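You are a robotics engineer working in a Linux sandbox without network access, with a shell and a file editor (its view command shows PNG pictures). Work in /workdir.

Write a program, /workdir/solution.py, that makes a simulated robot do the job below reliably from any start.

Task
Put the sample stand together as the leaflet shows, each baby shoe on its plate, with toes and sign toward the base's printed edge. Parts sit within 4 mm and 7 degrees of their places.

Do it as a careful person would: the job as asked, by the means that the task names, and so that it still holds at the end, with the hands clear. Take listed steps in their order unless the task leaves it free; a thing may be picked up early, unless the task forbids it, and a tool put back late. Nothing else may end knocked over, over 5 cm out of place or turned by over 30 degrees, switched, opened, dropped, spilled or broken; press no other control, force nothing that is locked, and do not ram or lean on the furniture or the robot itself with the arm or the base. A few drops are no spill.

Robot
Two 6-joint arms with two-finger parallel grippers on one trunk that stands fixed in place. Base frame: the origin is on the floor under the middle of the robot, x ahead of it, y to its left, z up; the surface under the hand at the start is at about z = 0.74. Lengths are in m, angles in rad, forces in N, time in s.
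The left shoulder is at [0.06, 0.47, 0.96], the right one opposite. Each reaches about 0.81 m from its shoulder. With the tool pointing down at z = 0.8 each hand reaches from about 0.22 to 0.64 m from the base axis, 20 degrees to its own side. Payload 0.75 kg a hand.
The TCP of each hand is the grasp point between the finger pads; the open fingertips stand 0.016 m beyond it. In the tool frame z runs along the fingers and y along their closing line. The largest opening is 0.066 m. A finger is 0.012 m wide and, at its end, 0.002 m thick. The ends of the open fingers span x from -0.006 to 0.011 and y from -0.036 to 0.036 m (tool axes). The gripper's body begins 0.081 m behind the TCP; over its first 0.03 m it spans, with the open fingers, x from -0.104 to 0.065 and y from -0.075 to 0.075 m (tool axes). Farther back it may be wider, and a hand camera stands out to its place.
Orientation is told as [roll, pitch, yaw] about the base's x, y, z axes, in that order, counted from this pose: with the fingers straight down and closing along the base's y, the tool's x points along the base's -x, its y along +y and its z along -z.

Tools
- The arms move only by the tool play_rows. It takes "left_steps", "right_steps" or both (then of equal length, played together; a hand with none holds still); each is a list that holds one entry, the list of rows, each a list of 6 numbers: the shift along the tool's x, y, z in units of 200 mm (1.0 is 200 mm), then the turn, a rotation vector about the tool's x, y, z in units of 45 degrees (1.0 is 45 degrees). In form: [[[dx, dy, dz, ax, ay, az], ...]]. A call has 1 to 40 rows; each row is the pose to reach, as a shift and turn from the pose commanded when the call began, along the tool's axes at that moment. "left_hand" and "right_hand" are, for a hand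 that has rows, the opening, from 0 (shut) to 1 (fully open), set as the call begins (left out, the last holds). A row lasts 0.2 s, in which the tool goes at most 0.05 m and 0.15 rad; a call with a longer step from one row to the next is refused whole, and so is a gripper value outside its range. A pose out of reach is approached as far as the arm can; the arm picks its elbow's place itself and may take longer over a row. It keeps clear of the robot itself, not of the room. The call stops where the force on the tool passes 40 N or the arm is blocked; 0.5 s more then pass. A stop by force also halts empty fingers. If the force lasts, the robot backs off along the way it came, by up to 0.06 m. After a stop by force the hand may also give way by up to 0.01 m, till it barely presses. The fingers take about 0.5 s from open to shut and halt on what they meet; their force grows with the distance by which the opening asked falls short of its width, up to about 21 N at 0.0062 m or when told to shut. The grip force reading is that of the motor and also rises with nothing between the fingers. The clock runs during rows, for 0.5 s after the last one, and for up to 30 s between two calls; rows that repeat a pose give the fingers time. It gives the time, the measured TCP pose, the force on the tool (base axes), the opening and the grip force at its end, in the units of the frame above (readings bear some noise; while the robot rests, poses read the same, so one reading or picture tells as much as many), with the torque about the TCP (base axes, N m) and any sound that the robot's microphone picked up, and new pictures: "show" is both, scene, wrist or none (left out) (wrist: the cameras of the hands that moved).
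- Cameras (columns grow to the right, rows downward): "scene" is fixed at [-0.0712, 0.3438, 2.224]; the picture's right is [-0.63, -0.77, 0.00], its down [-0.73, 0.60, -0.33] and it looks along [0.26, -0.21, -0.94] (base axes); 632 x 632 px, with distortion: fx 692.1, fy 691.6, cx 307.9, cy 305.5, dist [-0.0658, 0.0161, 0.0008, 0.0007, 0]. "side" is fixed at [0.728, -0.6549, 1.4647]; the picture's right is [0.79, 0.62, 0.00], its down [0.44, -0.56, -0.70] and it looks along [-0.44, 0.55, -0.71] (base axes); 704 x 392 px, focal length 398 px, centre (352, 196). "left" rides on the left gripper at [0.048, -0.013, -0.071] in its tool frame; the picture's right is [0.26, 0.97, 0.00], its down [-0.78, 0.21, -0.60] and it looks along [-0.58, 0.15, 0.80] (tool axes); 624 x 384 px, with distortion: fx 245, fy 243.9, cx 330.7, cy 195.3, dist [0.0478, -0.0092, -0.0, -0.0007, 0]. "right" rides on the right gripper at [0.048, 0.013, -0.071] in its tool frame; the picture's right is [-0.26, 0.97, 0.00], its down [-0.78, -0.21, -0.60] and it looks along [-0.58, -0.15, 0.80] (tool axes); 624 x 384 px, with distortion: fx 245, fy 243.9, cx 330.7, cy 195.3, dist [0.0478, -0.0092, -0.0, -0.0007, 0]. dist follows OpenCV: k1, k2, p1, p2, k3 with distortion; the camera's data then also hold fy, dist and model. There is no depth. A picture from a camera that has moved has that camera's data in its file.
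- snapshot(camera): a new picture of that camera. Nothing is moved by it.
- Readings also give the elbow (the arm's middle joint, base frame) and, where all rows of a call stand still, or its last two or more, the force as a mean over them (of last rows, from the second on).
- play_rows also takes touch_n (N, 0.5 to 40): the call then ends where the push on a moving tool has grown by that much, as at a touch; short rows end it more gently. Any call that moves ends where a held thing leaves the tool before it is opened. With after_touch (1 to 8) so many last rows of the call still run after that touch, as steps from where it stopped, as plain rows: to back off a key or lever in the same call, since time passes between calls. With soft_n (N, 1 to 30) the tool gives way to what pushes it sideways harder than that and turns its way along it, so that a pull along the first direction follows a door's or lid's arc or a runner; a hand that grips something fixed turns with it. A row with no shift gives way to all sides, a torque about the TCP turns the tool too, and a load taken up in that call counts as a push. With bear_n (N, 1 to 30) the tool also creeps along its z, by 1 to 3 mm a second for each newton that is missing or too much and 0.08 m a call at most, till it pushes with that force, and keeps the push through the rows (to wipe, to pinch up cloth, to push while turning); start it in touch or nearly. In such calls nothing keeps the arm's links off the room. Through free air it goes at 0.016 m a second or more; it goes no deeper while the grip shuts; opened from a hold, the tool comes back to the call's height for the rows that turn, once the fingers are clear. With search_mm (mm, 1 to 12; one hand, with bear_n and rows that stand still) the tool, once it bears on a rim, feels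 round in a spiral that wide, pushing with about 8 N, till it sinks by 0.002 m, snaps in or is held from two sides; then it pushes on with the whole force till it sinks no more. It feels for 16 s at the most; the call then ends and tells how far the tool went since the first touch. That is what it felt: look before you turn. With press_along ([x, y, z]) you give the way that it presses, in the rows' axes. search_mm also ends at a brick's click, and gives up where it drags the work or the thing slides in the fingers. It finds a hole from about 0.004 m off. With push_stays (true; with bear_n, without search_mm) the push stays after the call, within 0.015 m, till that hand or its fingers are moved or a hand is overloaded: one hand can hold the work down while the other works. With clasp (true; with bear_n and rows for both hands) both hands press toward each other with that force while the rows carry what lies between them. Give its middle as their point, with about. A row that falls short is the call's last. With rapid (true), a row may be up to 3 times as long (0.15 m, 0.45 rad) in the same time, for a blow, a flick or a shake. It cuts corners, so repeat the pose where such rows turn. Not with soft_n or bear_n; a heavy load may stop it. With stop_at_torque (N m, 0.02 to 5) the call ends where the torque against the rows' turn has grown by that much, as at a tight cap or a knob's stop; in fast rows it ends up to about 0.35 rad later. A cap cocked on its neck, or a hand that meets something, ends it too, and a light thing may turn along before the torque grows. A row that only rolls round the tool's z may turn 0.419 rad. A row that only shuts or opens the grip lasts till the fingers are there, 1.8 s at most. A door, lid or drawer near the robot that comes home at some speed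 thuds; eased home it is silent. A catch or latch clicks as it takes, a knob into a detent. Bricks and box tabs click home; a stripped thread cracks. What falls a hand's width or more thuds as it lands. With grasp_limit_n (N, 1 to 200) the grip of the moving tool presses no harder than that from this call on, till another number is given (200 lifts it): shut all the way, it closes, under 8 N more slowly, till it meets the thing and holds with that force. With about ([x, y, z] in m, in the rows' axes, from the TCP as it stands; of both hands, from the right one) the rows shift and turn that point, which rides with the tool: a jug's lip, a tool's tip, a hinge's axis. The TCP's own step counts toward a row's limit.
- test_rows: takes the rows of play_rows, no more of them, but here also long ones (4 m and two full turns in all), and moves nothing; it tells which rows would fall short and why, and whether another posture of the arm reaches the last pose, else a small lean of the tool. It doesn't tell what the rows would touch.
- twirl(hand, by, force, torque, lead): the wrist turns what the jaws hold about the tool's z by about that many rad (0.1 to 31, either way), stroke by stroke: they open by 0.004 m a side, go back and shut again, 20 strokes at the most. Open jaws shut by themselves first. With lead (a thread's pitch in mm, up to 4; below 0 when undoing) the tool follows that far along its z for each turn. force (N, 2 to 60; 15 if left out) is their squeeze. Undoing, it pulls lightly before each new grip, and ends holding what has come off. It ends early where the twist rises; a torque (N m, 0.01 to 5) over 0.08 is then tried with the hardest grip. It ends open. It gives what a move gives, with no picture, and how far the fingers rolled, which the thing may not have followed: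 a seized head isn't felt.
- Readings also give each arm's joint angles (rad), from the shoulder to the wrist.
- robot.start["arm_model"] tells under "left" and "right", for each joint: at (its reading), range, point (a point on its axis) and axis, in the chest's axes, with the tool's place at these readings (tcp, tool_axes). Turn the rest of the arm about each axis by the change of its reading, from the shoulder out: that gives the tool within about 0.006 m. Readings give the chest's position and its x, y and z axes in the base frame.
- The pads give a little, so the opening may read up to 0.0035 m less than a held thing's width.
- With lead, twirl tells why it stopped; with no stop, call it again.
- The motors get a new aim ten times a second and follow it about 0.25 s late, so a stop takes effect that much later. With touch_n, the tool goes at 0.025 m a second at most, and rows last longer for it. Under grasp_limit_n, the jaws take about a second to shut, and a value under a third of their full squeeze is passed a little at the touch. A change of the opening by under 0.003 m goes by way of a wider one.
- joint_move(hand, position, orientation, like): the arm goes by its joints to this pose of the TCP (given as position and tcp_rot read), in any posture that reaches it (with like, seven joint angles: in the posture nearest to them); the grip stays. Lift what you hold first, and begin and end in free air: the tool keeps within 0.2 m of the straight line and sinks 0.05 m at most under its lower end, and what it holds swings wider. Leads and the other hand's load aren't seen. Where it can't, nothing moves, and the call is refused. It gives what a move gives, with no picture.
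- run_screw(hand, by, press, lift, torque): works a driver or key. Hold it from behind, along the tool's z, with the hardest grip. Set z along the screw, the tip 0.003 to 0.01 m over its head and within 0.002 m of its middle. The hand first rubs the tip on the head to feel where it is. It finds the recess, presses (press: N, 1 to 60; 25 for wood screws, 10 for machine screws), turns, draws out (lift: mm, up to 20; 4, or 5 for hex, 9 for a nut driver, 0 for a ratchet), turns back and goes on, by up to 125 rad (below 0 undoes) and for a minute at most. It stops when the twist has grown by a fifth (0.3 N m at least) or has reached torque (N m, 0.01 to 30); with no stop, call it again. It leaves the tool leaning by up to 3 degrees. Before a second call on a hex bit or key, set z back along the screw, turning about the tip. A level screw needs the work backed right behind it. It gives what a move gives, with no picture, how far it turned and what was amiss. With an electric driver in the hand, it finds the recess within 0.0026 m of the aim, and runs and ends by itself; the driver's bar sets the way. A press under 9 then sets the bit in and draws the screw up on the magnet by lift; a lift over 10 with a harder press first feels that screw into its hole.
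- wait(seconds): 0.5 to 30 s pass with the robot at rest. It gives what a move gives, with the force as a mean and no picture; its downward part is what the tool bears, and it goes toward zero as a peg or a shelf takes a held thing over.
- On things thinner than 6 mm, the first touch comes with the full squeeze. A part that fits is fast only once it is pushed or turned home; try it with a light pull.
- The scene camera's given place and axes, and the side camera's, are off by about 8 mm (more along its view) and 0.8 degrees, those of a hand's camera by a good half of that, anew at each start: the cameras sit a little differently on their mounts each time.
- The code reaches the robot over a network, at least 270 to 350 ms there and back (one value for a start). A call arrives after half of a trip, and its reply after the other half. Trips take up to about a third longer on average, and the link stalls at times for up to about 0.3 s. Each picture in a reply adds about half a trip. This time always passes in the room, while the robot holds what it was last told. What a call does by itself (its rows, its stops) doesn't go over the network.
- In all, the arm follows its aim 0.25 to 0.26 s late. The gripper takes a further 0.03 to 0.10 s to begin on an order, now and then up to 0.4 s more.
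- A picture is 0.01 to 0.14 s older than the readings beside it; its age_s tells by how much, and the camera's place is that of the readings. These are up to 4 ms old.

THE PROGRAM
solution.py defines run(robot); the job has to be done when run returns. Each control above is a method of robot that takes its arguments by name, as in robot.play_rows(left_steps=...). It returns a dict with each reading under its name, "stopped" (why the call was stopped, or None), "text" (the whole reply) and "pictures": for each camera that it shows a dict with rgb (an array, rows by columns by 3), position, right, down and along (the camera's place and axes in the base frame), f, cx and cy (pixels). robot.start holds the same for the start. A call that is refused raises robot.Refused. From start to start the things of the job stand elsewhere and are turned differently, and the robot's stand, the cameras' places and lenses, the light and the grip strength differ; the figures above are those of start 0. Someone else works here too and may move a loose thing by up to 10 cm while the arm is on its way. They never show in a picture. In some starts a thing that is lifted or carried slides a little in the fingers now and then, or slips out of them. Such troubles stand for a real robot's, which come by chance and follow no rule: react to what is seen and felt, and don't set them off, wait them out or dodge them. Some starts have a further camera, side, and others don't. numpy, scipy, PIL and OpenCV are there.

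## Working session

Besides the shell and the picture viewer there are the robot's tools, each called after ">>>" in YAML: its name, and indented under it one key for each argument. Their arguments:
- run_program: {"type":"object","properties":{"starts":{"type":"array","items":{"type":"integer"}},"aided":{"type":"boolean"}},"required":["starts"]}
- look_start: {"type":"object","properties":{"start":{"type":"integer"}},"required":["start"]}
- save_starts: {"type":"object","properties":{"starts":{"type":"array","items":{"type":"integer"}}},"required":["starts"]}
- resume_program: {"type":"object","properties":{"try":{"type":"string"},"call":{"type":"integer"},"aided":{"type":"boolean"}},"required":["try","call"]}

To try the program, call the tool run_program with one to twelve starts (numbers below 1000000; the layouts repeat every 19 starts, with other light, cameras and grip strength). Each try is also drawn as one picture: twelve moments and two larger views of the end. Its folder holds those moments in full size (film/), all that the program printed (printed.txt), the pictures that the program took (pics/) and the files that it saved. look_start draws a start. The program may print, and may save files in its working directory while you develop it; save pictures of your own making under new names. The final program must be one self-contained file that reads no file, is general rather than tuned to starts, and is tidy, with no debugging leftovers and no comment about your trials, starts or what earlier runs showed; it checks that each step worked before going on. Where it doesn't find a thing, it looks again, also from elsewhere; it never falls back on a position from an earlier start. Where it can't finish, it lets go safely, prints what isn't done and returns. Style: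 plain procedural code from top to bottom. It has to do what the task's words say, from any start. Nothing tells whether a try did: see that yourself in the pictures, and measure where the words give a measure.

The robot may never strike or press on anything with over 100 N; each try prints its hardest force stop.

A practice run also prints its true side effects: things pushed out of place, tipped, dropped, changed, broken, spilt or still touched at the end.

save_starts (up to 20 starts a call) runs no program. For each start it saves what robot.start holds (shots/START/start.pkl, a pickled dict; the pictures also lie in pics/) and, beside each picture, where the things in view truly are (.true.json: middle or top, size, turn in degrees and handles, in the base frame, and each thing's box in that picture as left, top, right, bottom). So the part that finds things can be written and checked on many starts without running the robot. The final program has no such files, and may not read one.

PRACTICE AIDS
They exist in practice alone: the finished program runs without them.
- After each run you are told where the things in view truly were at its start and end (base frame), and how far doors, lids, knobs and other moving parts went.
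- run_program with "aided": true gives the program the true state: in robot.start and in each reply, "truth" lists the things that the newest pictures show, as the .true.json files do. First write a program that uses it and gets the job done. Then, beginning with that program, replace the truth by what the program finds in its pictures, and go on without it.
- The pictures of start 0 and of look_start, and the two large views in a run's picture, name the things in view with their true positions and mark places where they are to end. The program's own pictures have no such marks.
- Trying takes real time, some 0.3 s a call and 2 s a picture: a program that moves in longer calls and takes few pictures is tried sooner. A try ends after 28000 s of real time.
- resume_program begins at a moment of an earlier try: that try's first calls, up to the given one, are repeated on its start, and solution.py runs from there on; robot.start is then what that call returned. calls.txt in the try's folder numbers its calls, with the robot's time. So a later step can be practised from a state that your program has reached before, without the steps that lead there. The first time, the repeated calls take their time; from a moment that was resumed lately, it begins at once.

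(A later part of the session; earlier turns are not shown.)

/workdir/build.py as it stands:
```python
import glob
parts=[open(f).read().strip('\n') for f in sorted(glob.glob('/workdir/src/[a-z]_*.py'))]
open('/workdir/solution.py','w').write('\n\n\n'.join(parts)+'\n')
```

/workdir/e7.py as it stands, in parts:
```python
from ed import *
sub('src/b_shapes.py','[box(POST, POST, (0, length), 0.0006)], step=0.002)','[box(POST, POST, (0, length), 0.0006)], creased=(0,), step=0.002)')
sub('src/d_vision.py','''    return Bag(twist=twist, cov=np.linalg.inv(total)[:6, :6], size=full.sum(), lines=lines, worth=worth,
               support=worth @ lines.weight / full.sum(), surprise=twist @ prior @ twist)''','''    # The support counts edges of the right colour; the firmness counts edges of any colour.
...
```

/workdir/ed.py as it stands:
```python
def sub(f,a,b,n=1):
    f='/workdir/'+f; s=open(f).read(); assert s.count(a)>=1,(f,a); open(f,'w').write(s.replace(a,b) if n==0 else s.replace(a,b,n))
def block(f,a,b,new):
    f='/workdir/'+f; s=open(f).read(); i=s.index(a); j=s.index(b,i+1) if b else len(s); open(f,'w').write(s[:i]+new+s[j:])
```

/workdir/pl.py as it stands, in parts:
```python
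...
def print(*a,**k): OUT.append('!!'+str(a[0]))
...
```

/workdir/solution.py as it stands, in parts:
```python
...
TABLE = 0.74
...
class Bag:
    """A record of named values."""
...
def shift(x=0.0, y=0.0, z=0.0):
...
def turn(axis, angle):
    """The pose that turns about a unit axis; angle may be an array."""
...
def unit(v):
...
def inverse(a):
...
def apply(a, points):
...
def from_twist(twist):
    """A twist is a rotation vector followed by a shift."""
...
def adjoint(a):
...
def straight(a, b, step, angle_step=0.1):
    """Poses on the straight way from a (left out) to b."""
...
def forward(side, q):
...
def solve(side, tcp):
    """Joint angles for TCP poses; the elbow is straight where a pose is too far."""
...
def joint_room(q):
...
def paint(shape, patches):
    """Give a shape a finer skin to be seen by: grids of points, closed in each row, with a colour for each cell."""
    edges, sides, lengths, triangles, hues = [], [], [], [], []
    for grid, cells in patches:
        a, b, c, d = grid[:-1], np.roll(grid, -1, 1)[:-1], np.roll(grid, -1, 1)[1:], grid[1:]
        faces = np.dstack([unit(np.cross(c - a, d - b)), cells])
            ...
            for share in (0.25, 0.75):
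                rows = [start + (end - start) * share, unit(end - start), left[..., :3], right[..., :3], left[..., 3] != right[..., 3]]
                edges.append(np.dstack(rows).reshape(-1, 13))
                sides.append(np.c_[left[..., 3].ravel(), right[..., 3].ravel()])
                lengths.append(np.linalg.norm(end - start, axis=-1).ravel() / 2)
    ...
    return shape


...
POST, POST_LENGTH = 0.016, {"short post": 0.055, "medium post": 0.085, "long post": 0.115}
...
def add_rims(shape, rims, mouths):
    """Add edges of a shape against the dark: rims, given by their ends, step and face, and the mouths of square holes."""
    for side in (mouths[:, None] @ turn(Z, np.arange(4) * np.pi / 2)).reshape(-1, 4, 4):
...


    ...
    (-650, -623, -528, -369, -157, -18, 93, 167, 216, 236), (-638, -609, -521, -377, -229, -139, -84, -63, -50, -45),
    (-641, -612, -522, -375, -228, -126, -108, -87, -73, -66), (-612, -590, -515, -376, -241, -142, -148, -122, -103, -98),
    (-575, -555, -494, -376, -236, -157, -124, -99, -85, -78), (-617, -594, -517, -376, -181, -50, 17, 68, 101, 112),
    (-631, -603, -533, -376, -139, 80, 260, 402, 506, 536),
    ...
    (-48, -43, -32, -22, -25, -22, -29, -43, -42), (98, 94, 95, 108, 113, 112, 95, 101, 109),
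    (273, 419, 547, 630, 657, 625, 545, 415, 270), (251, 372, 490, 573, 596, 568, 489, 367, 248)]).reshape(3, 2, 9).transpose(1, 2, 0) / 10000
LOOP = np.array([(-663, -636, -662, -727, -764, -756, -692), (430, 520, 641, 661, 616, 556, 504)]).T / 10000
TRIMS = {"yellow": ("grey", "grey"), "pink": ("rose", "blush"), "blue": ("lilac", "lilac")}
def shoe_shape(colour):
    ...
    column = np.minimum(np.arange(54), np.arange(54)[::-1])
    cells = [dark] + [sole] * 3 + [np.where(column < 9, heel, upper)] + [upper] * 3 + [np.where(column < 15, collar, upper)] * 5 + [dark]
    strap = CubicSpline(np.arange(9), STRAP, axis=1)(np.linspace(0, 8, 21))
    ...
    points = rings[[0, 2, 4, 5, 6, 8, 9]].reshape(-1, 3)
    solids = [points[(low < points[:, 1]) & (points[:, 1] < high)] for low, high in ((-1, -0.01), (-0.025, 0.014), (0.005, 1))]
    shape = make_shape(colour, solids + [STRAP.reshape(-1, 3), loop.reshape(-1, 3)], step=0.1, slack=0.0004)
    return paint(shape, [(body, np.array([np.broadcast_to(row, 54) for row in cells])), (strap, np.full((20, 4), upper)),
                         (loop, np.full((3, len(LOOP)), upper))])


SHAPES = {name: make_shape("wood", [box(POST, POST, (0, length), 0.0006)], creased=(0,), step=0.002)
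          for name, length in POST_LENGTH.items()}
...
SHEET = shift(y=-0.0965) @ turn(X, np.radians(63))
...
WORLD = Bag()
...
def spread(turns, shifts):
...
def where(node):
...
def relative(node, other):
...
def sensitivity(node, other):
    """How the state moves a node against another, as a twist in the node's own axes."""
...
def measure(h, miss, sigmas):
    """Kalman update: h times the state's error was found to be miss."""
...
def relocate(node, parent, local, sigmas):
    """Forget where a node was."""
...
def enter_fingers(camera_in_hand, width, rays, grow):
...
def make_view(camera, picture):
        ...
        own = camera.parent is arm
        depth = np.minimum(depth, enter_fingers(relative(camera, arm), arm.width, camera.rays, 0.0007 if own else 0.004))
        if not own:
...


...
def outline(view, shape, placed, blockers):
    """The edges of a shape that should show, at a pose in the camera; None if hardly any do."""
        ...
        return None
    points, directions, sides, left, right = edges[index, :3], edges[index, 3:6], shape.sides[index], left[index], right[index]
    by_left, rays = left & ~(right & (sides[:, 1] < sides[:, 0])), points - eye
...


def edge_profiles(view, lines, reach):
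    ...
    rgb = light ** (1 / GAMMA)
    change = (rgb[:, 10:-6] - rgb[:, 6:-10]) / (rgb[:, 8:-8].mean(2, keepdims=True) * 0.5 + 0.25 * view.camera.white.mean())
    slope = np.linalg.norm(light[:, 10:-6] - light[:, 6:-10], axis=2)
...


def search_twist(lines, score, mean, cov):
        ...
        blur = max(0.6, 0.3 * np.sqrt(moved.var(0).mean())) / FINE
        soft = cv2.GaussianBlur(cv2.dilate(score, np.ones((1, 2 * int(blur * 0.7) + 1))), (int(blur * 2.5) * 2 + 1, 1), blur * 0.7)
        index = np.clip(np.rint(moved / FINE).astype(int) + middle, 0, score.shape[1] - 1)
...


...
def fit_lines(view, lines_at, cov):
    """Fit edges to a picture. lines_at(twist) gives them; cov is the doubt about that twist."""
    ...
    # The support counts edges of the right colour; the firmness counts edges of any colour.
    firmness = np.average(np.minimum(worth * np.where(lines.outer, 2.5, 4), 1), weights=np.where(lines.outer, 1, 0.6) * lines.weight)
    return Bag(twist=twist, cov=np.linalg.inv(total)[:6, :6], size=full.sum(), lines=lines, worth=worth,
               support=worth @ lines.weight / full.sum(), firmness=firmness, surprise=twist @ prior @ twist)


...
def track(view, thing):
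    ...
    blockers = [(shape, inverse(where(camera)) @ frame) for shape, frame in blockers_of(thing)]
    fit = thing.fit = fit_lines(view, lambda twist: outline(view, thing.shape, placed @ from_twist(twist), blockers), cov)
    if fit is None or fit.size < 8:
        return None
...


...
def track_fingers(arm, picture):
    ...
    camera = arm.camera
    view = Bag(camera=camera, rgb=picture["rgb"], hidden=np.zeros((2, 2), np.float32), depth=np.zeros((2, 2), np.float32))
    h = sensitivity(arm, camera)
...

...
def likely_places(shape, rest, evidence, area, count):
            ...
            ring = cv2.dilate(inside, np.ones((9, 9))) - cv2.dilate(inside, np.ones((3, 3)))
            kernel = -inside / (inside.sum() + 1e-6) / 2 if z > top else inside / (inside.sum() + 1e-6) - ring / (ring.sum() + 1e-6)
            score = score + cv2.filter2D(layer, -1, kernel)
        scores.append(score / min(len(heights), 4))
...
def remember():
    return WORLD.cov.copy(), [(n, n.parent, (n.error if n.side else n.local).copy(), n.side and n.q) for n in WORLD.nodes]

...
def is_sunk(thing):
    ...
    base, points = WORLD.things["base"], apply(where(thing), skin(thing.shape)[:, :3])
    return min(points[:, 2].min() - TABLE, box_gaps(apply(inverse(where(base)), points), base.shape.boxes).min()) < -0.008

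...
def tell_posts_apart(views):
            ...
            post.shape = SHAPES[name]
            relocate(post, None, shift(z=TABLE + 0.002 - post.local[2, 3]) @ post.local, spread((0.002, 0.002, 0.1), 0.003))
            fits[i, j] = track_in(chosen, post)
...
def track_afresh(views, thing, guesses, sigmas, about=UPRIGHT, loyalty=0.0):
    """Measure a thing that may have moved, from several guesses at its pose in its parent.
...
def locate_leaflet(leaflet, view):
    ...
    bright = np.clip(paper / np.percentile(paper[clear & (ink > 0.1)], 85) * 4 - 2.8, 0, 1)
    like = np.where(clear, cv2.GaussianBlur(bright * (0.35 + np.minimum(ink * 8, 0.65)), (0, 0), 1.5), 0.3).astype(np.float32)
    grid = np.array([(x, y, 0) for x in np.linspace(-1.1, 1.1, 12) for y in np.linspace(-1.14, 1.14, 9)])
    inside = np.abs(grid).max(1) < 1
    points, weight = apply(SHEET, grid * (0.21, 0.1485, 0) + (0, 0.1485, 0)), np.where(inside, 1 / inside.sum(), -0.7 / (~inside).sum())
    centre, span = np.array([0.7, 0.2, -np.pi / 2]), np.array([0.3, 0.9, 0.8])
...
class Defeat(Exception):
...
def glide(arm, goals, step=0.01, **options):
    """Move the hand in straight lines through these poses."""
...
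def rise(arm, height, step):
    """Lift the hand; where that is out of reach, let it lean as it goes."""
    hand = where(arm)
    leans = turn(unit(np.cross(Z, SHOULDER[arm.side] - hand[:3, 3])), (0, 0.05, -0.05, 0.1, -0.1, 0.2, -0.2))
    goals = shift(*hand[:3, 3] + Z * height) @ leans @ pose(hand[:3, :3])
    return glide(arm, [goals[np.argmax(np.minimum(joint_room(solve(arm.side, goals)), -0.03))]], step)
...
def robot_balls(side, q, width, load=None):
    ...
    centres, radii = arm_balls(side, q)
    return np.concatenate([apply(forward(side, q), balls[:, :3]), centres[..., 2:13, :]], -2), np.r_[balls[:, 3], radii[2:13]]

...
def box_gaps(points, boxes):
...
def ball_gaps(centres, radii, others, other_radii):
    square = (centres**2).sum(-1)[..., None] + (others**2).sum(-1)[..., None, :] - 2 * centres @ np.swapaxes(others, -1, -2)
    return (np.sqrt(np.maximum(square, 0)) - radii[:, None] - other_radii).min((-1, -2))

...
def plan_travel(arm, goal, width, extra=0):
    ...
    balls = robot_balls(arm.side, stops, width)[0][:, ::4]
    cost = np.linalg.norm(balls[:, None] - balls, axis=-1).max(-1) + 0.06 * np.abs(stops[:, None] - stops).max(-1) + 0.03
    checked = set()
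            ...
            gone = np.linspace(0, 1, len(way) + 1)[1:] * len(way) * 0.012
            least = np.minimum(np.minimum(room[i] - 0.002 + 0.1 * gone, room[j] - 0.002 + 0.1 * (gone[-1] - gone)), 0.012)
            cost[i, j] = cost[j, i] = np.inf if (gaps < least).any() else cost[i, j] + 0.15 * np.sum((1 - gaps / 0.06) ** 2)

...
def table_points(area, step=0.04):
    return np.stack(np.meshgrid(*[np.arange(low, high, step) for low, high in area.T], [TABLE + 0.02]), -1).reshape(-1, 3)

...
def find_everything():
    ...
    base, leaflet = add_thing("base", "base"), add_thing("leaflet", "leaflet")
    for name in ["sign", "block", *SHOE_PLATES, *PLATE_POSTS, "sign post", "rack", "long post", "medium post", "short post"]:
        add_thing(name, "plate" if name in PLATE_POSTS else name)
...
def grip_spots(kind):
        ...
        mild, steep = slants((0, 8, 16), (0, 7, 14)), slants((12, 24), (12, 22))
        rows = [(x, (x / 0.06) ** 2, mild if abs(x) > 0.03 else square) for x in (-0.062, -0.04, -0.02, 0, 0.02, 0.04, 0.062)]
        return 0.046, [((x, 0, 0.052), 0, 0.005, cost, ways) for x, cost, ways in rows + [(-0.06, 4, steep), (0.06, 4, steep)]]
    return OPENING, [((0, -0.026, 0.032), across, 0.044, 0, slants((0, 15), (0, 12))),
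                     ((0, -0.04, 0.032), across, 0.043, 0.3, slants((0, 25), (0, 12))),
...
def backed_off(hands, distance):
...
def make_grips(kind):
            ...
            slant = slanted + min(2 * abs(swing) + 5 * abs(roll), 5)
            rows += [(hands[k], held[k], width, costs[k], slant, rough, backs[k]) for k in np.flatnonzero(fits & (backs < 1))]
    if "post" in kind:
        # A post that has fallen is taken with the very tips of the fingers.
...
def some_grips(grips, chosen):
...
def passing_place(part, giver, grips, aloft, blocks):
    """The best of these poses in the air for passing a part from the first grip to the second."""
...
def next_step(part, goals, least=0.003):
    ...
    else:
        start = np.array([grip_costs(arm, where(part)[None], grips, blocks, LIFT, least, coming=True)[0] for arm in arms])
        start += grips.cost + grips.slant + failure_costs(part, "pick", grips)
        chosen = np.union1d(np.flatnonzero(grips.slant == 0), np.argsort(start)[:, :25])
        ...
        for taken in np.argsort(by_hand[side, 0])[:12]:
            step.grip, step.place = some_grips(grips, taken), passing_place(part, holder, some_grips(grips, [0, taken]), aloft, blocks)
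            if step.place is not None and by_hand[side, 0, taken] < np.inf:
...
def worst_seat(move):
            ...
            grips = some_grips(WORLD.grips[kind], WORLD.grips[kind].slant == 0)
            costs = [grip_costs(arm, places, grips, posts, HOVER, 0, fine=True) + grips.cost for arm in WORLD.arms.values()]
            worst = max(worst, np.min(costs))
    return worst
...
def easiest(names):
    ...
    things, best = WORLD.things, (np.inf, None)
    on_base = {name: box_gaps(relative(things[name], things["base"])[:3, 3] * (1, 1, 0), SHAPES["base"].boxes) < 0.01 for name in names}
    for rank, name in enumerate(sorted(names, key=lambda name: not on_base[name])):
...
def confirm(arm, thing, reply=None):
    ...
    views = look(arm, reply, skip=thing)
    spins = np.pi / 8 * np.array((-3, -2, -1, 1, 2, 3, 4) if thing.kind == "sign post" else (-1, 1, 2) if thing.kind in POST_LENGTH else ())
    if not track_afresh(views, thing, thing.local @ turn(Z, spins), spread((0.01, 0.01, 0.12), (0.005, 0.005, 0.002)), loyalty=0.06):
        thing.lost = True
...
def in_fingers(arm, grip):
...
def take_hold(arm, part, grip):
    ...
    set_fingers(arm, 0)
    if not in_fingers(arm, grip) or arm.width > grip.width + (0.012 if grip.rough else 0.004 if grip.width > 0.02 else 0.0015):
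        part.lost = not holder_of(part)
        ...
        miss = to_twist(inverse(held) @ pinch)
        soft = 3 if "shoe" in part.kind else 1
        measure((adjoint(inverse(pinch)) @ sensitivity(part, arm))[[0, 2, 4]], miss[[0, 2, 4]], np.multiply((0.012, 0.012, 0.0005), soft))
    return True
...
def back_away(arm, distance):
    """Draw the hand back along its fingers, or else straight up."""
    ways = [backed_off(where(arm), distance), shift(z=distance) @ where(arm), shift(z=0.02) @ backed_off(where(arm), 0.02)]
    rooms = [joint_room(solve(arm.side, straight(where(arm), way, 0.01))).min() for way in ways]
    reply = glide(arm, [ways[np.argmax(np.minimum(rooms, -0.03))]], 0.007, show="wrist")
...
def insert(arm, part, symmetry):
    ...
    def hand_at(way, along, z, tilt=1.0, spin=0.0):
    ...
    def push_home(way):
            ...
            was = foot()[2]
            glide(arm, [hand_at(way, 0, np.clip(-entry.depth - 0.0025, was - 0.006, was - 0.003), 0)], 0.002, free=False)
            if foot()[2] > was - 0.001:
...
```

```bash
cd /workdir && cat > wrap.py <<'EOF'
from ed import sub
def w(f,a,b): sub('src/'+f+'.py',a,b)
f='b_shapes'
w(f,'''                rows = [start + (end - start) * share, unit(end - start), left[..., :3], right[..., :3], left[..., 3] != right[..., 3]]''',
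'''                rows = [start + (end - start) * share, unit(end - start), left[..., :3], right[..., :3],
                        left[..., 3] != right[..., 3]]''')
w(f,'''"""Add edges of a shape against the dark: rims, given by their ends, step and face, and the mouths of square holes."""''',
'''"""Add a shape's edges against the dark: rims (ends, step and face) and the mouths of square holes."""''')
w(f,'''(-641, -612, -522, -375, -228, -126, -108, -87, -73, -66), (-612,''','''(-641, -612, -522, -375, -228, -126, -108, -87, -73, -66),
    (-612,''')
w(f,'''(273, 419, 547, 630, 657, 625, 545, 415, 270), (251,''','''(273, 419, 547, 630, 657, 625, 545, 415, 270),
    (251,''')
w(f,'''    cells = [dark] + [sole] * 3 + [np.where(column < 9, heel, upper)] + [upper] * 3 + [np.where(column < 15, collar, upper)] * 5 + [dark]''',
'''    cells = ([dark] + [sole] * 3 + [np.where(column < 9, heel, upper)] + [upper] * 3
             + [np.where(column < 15, collar, upper)] * 5 + [dark])''')
w(f,'''(points[:, 1] < high)] for low, high in''','''(points[:, 1] < high)]
              for low, high in''')
w(f,'''for row in cells])), (strap, np.full((20, 4), upper)),
                         (loop,''','''for row in cells])),
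                         (strap, np.full((20, 4), upper)), (loop,''')
f='d_vision'
w(f,'''        depth = np.minimum(depth, enter_fingers(relative(camera, arm), arm.width, camera.rays, 0.0007 if own else 0.004))''',
'''        fingers = enter_fingers(relative(camera, arm), arm.width, camera.rays, 0.0007 if own else 0.004)
        depth = np.minimum(depth, fingers)''')
w(f,'''    points, directions, sides, left, right = edges[index, :3], edges[index, 3:6], shape.sides[index], left[index], right[index]''',
'''    points, directions = edges[index, :3], edges[index, 3:6]
    sides, left, right = shape.sides[index], left[index], right[index]''')
w(f,'''    change = (rgb[:, 10:-6] - rgb[:, 6:-10]) / (rgb[:, 8:-8].mean(2, keepdims=True) * 0.5 + 0.25 * view.camera.white.mean())''',
'''    level = rgb[:, 8:-8].mean(2, keepdims=True) * 0.5 + 0.25 * view.camera.white.mean()
    change = (rgb[:, 10:-6] - rgb[:, 6:-10]) / level''')
w(f,'''        soft = cv2.GaussianBlur(cv2.dilate(score, np.ones((1, 2 * int(blur * 0.7) + 1))), (int(blur * 2.5) * 2 + 1, 1), blur * 0.7)''',
'''        widened = cv2.dilate(score, np.ones((1, 2 * int(blur * 0.7) + 1)))
        soft = cv2.GaussianBlur(widened, (int(blur * 2.5) * 2 + 1, 1), blur * 0.7)''')
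w(f,'''2.5, 4), 1), weights=np.where''','''2.5, 4), 1),
                          weights=np.where''')
w(f,'''    fit = thing.fit = fit_lines(view, lambda twist: outline(view, thing.shape, placed @ from_twist(twist), blockers), cov)''',
'''    fit = fit_lines(view, lambda twist: outline(view, thing.shape, placed @ from_twist(twist), blockers), cov)
    thing.fit = fit''')
w(f,'''    view = Bag(camera=camera, rgb=picture["rgb"], hidden=np.zeros((2, 2), np.float32), depth=np.zeros((2, 2), np.float32))''',
'''    nothing = np.zeros((2, 2), np.float32)
    view = Bag(camera=camera, rgb=picture["rgb"], hidden=nothing, depth=nothing)''')
f='e_find'
w(f,'''            kernel = -inside / (inside.sum() + 1e-6) / 2 if z > top else inside / (inside.sum() + 1e-6) - ring / (ring.sum() + 1e-6)
            score = score + cv2.filter2D(layer, -1, kernel)''',
'''            inside, ring = inside / (inside.sum() + 1e-6), ring / (ring.sum() + 1e-6)
            score = score + cv2.filter2D(layer, -1, -inside / 2 if z > top else inside - ring)''')
w(f,'''    return WORLD.cov.copy(), [(n, n.parent, (n.error if n.side else n.local).copy(), n.side and n.q) for n in WORLD.nodes]''',
'''    nodes = [(n, n.parent, (n.error if n.side else n.local).copy(), n.side and n.q) for n in WORLD.nodes]
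    return WORLD.cov.copy(), nodes''')
w(f,'''    return min(points[:, 2].min() - TABLE, box_gaps(apply(inverse(where(base)), points), base.shape.boxes).min()) < -0.008''',
'''    gaps = box_gaps(apply(inverse(where(base)), points), base.shape.boxes)
    return min(points[:, 2].min() - TABLE, gaps.min()) < -0.008''')
w(f,'''            relocate(post, None, shift(z=TABLE + 0.002 - post.local[2, 3]) @ post.local, spread((0.002, 0.002, 0.1), 0.003))''',
'''            standing = shift(z=TABLE + 0.002 - post.local[2, 3]) @ post.local
            relocate(post, None, standing, spread((0.002, 0.002, 0.1), 0.003))''')
w(f,'''    like = np.where(clear, cv2.GaussianBlur(bright * (0.35 + np.minimum(ink * 8, 0.65)), (0, 0), 1.5), 0.3).astype(np.float32)''',
'''    printed = cv2.GaussianBlur(bright * (0.35 + np.minimum(ink * 8, 0.65)), (0, 0), 1.5)
    like = np.where(clear, printed, 0.3).astype(np.float32)''')
w(f,'''    points, weight = apply(SHEET, grid * (0.21, 0.1485, 0) + (0, 0.1485, 0)), np.where(inside, 1 / inside.sum(), -0.7 / (~inside).sum())''',
'''    points = apply(SHEET, grid * (0.21, 0.1485, 0) + (0, 0.1485, 0))
    weight = np.where(inside, 1 / inside.sum(), -0.7 / (~inside).sum())''')
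f='g_room'
w(f,'''    return np.concatenate([apply(forward(side, q), balls[:, :3]), centres[..., 2:13, :]], -2), np.r_[balls[:, 3], radii[2:13]]''',
'''    centres = np.concatenate([apply(forward(side, q), balls[:, :3]), centres[..., 2:13, :]], -2)
    return centres, np.r_[balls[:, 3], radii[2:13]]''')
w(f,'''    square = (centres**2).sum(-1)[..., None] + (others**2).sum(-1)[..., None, :] - 2 * centres @ np.swapaxes(others, -1, -2)''',
'''    square = (centres**2).sum(-1)[..., None] + (others**2).sum(-1)[..., None, :]
    square = square - 2 * centres @ np.swapaxes(others, -1, -2)''')
w(f,'''    cost = np.linalg.norm(balls[:, None] - balls, axis=-1).max(-1) + 0.06 * np.abs(stops[:, None] - stops).max(-1) + 0.03''',
'''    lengths = np.linalg.norm(balls[:, None] - balls, axis=-1).max(-1)
    cost = lengths + 0.06 * np.abs(stops[:, None] - stops).max(-1) + 0.03''')
w(f,'''            least = np.minimum(np.minimum(room[i] - 0.002 + 0.1 * gone, room[j] - 0.002 + 0.1 * (gone[-1] - gone)), 0.012)
            cost[i, j] = cost[j, i] = np.inf if (gaps < least).any() else cost[i, j] + 0.15 * np.sum((1 - gaps / 0.06) ** 2)''',
'''            least = np.minimum(room[i] - 0.002 + 0.1 * gone, room[j] - 0.002 + 0.1 * (gone[-1] - gone))
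            blocked = (gaps < np.minimum(least, 0.012)).any()
            cost[i, j] = cost[j, i] = np.inf if blocked else cost[i, j] + 0.15 * np.sum((1 - gaps / 0.06) ** 2)''')
f='h_look'
w(f,'''    return np.stack(np.meshgrid(*[np.arange(low, high, step) for low, high in area.T], [TABLE + 0.02]), -1).reshape(-1, 3)''',
'''    xs, ys = [np.arange(low, high, step) for low, high in area.T]
    return np.stack(np.meshgrid(xs, ys, [TABLE + 0.02]), -1).reshape(-1, 3)''')
w(f,'''"rack", "long post", "medium post", "short post"]:''','''"rack", *reversed(POST_LENGTH)]:''')
f='i_plan'
w(f,'''        rows = [(x, (x / 0.06) ** 2, mild if abs(x) > 0.03 else square) for x in (-0.062, -0.04, -0.02, 0, 0.02, 0.04, 0.062)]
        return 0.046, [((x, 0, 0.052), 0, 0.005, cost, ways) for x, cost, ways in rows + [(-0.06, 4, steep), (0.06, 4, steep)]]''',
'''        rows = [(x, (x / 0.06) ** 2, mild if abs(x) > 0.03 else square)
                for x in (-0.062, -0.04, -0.02, 0, 0.02, 0.04, 0.062)] + [(-0.06, 4, steep), (0.06, 4, steep)]
        return 0.046, [((x, 0, 0.052), 0, 0.005, cost, ways) for x, cost, ways in rows]''')
w(f,'''slant, rough, backs[k]) for k in np.flatnonzero''','''slant, rough, backs[k])
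                     for k in np.flatnonzero''')
w(f,'''LIFT, least, coming=True)[0] for arm in arms])''','''LIFT, least, coming=True)[0]
                          for arm in arms])''')
w(f,'''            step.grip, step.place = some_grips(grips, taken), passing_place(part, holder, some_grips(grips, [0, taken]), aloft, blocks)''',
'''            step.grip = some_grips(grips, taken)
            step.place = passing_place(part, holder, some_grips(grips, [0, taken]), aloft, blocks)''')
w(f,'''fine=True) + grips.cost for arm in WORLD.arms.values()]''','''fine=True) + grips.cost
                     for arm in WORLD.arms.values()]''')
w(f,'''    on_base = {name: box_gaps(relative(things[name], things["base"])[:3, 3] * (1, 1, 0), SHAPES["base"].boxes) < 0.01 for name in names}''',
'''    spots = {name: relative(things[name], things["base"])[:3, 3] * (1, 1, 0) for name in names}
    on_base = {name: box_gaps(spot, SHAPES["base"].boxes) < 0.01 for name, spot in spots.items()}''')
f='j_act'
w(f,'''    spins = np.pi / 8 * np.array((-3, -2, -1, 1, 2, 3, 4) if thing.kind == "sign post" else (-1, 1, 2) if thing.kind in POST_LENGTH else ())
    if not track_afresh(views, thing, thing.local @ turn(Z, spins), spread((0.01, 0.01, 0.12), (0.005, 0.005, 0.002)), loyalty=0.06):''',
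'''    spins = (-3, -2, -1, 1, 2, 3, 4) if thing.kind == "sign post" else (-1, 1, 2) if thing.kind in POST_LENGTH else ()
    guesses = thing.local @ turn(Z, np.pi / 8 * np.array(spins))
    if not track_afresh(views, thing, guesses, spread((0.01, 0.01, 0.12), (0.005, 0.005, 0.002)), loyalty=0.06):''')
w(f,'''    if not in_fingers(arm, grip) or arm.width > grip.width + (0.012 if grip.rough else 0.004 if grip.width > 0.02 else 0.0015):''',
'''    leeway = 0.012 if grip.rough else 0.004 if grip.width > 0.02 else 0.0015
    if not in_fingers(arm, grip) or arm.width > grip.width + leeway:''')
w(f,'''        soft = 3 if "shoe" in part.kind else 1
        measure((adjoint(inverse(pinch)) @ sensitivity(part, arm))[[0, 2, 4]], miss[[0, 2, 4]], np.multiply((0.012, 0.012, 0.0005), soft))''',
'''        sigmas = np.multiply((0.012, 0.012, 0.0005), 3 if "shoe" in part.kind else 1)
        measure((adjoint(inverse(pinch)) @ sensitivity(part, arm))[[0, 2, 4]], miss[[0, 2, 4]], sigmas)''')
w(f,'''    ways = [backed_off(where(arm), distance), shift(z=distance) @ where(arm), shift(z=0.02) @ backed_off(where(arm), 0.02)]
    rooms = [joint_room(solve(arm.side, straight(where(arm), way, 0.01))).min() for way in ways]''',
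'''    hand = where(arm)
    ways = [backed_off(hand, distance), shift(z=distance) @ hand, shift(z=0.02) @ backed_off(hand, 0.02)]
    rooms = [joint_room(solve(arm.side, straight(hand, way, 0.01))).min() for way in ways]''')
w(f,'''            glide(arm, [hand_at(way, 0, np.clip(-entry.depth - 0.0025, was - 0.006, was - 0.003), 0)], 0.002, free=False)''',
'''            lower = np.clip(-entry.depth - 0.0025, was - 0.006, was - 0.003)
            glide(arm, [hand_at(way, 0, lower, 0)], 0.002, free=False)''')
EOF
python3 wrap.py && grep -n '.\{121,\}' src/*.py; python3 build.py && python3 -m pyflakes solution.py 2>&1 | head; python3 -c "import solution; print('ok')"; wc -l solution.py; (time python3 pl.py = 42) 2>&1 | tail -20
```

```text
python3.13: No module named pyflakes
ok
2504 solution.py
42 (0.54,0.18,166) ok worst=inf DRAW[-39.4   6.9]->3.1 put:long p put:pink s pass:sign 38s

real	0m41.219s
user	0m38.902s
sys	0m2.158s
```

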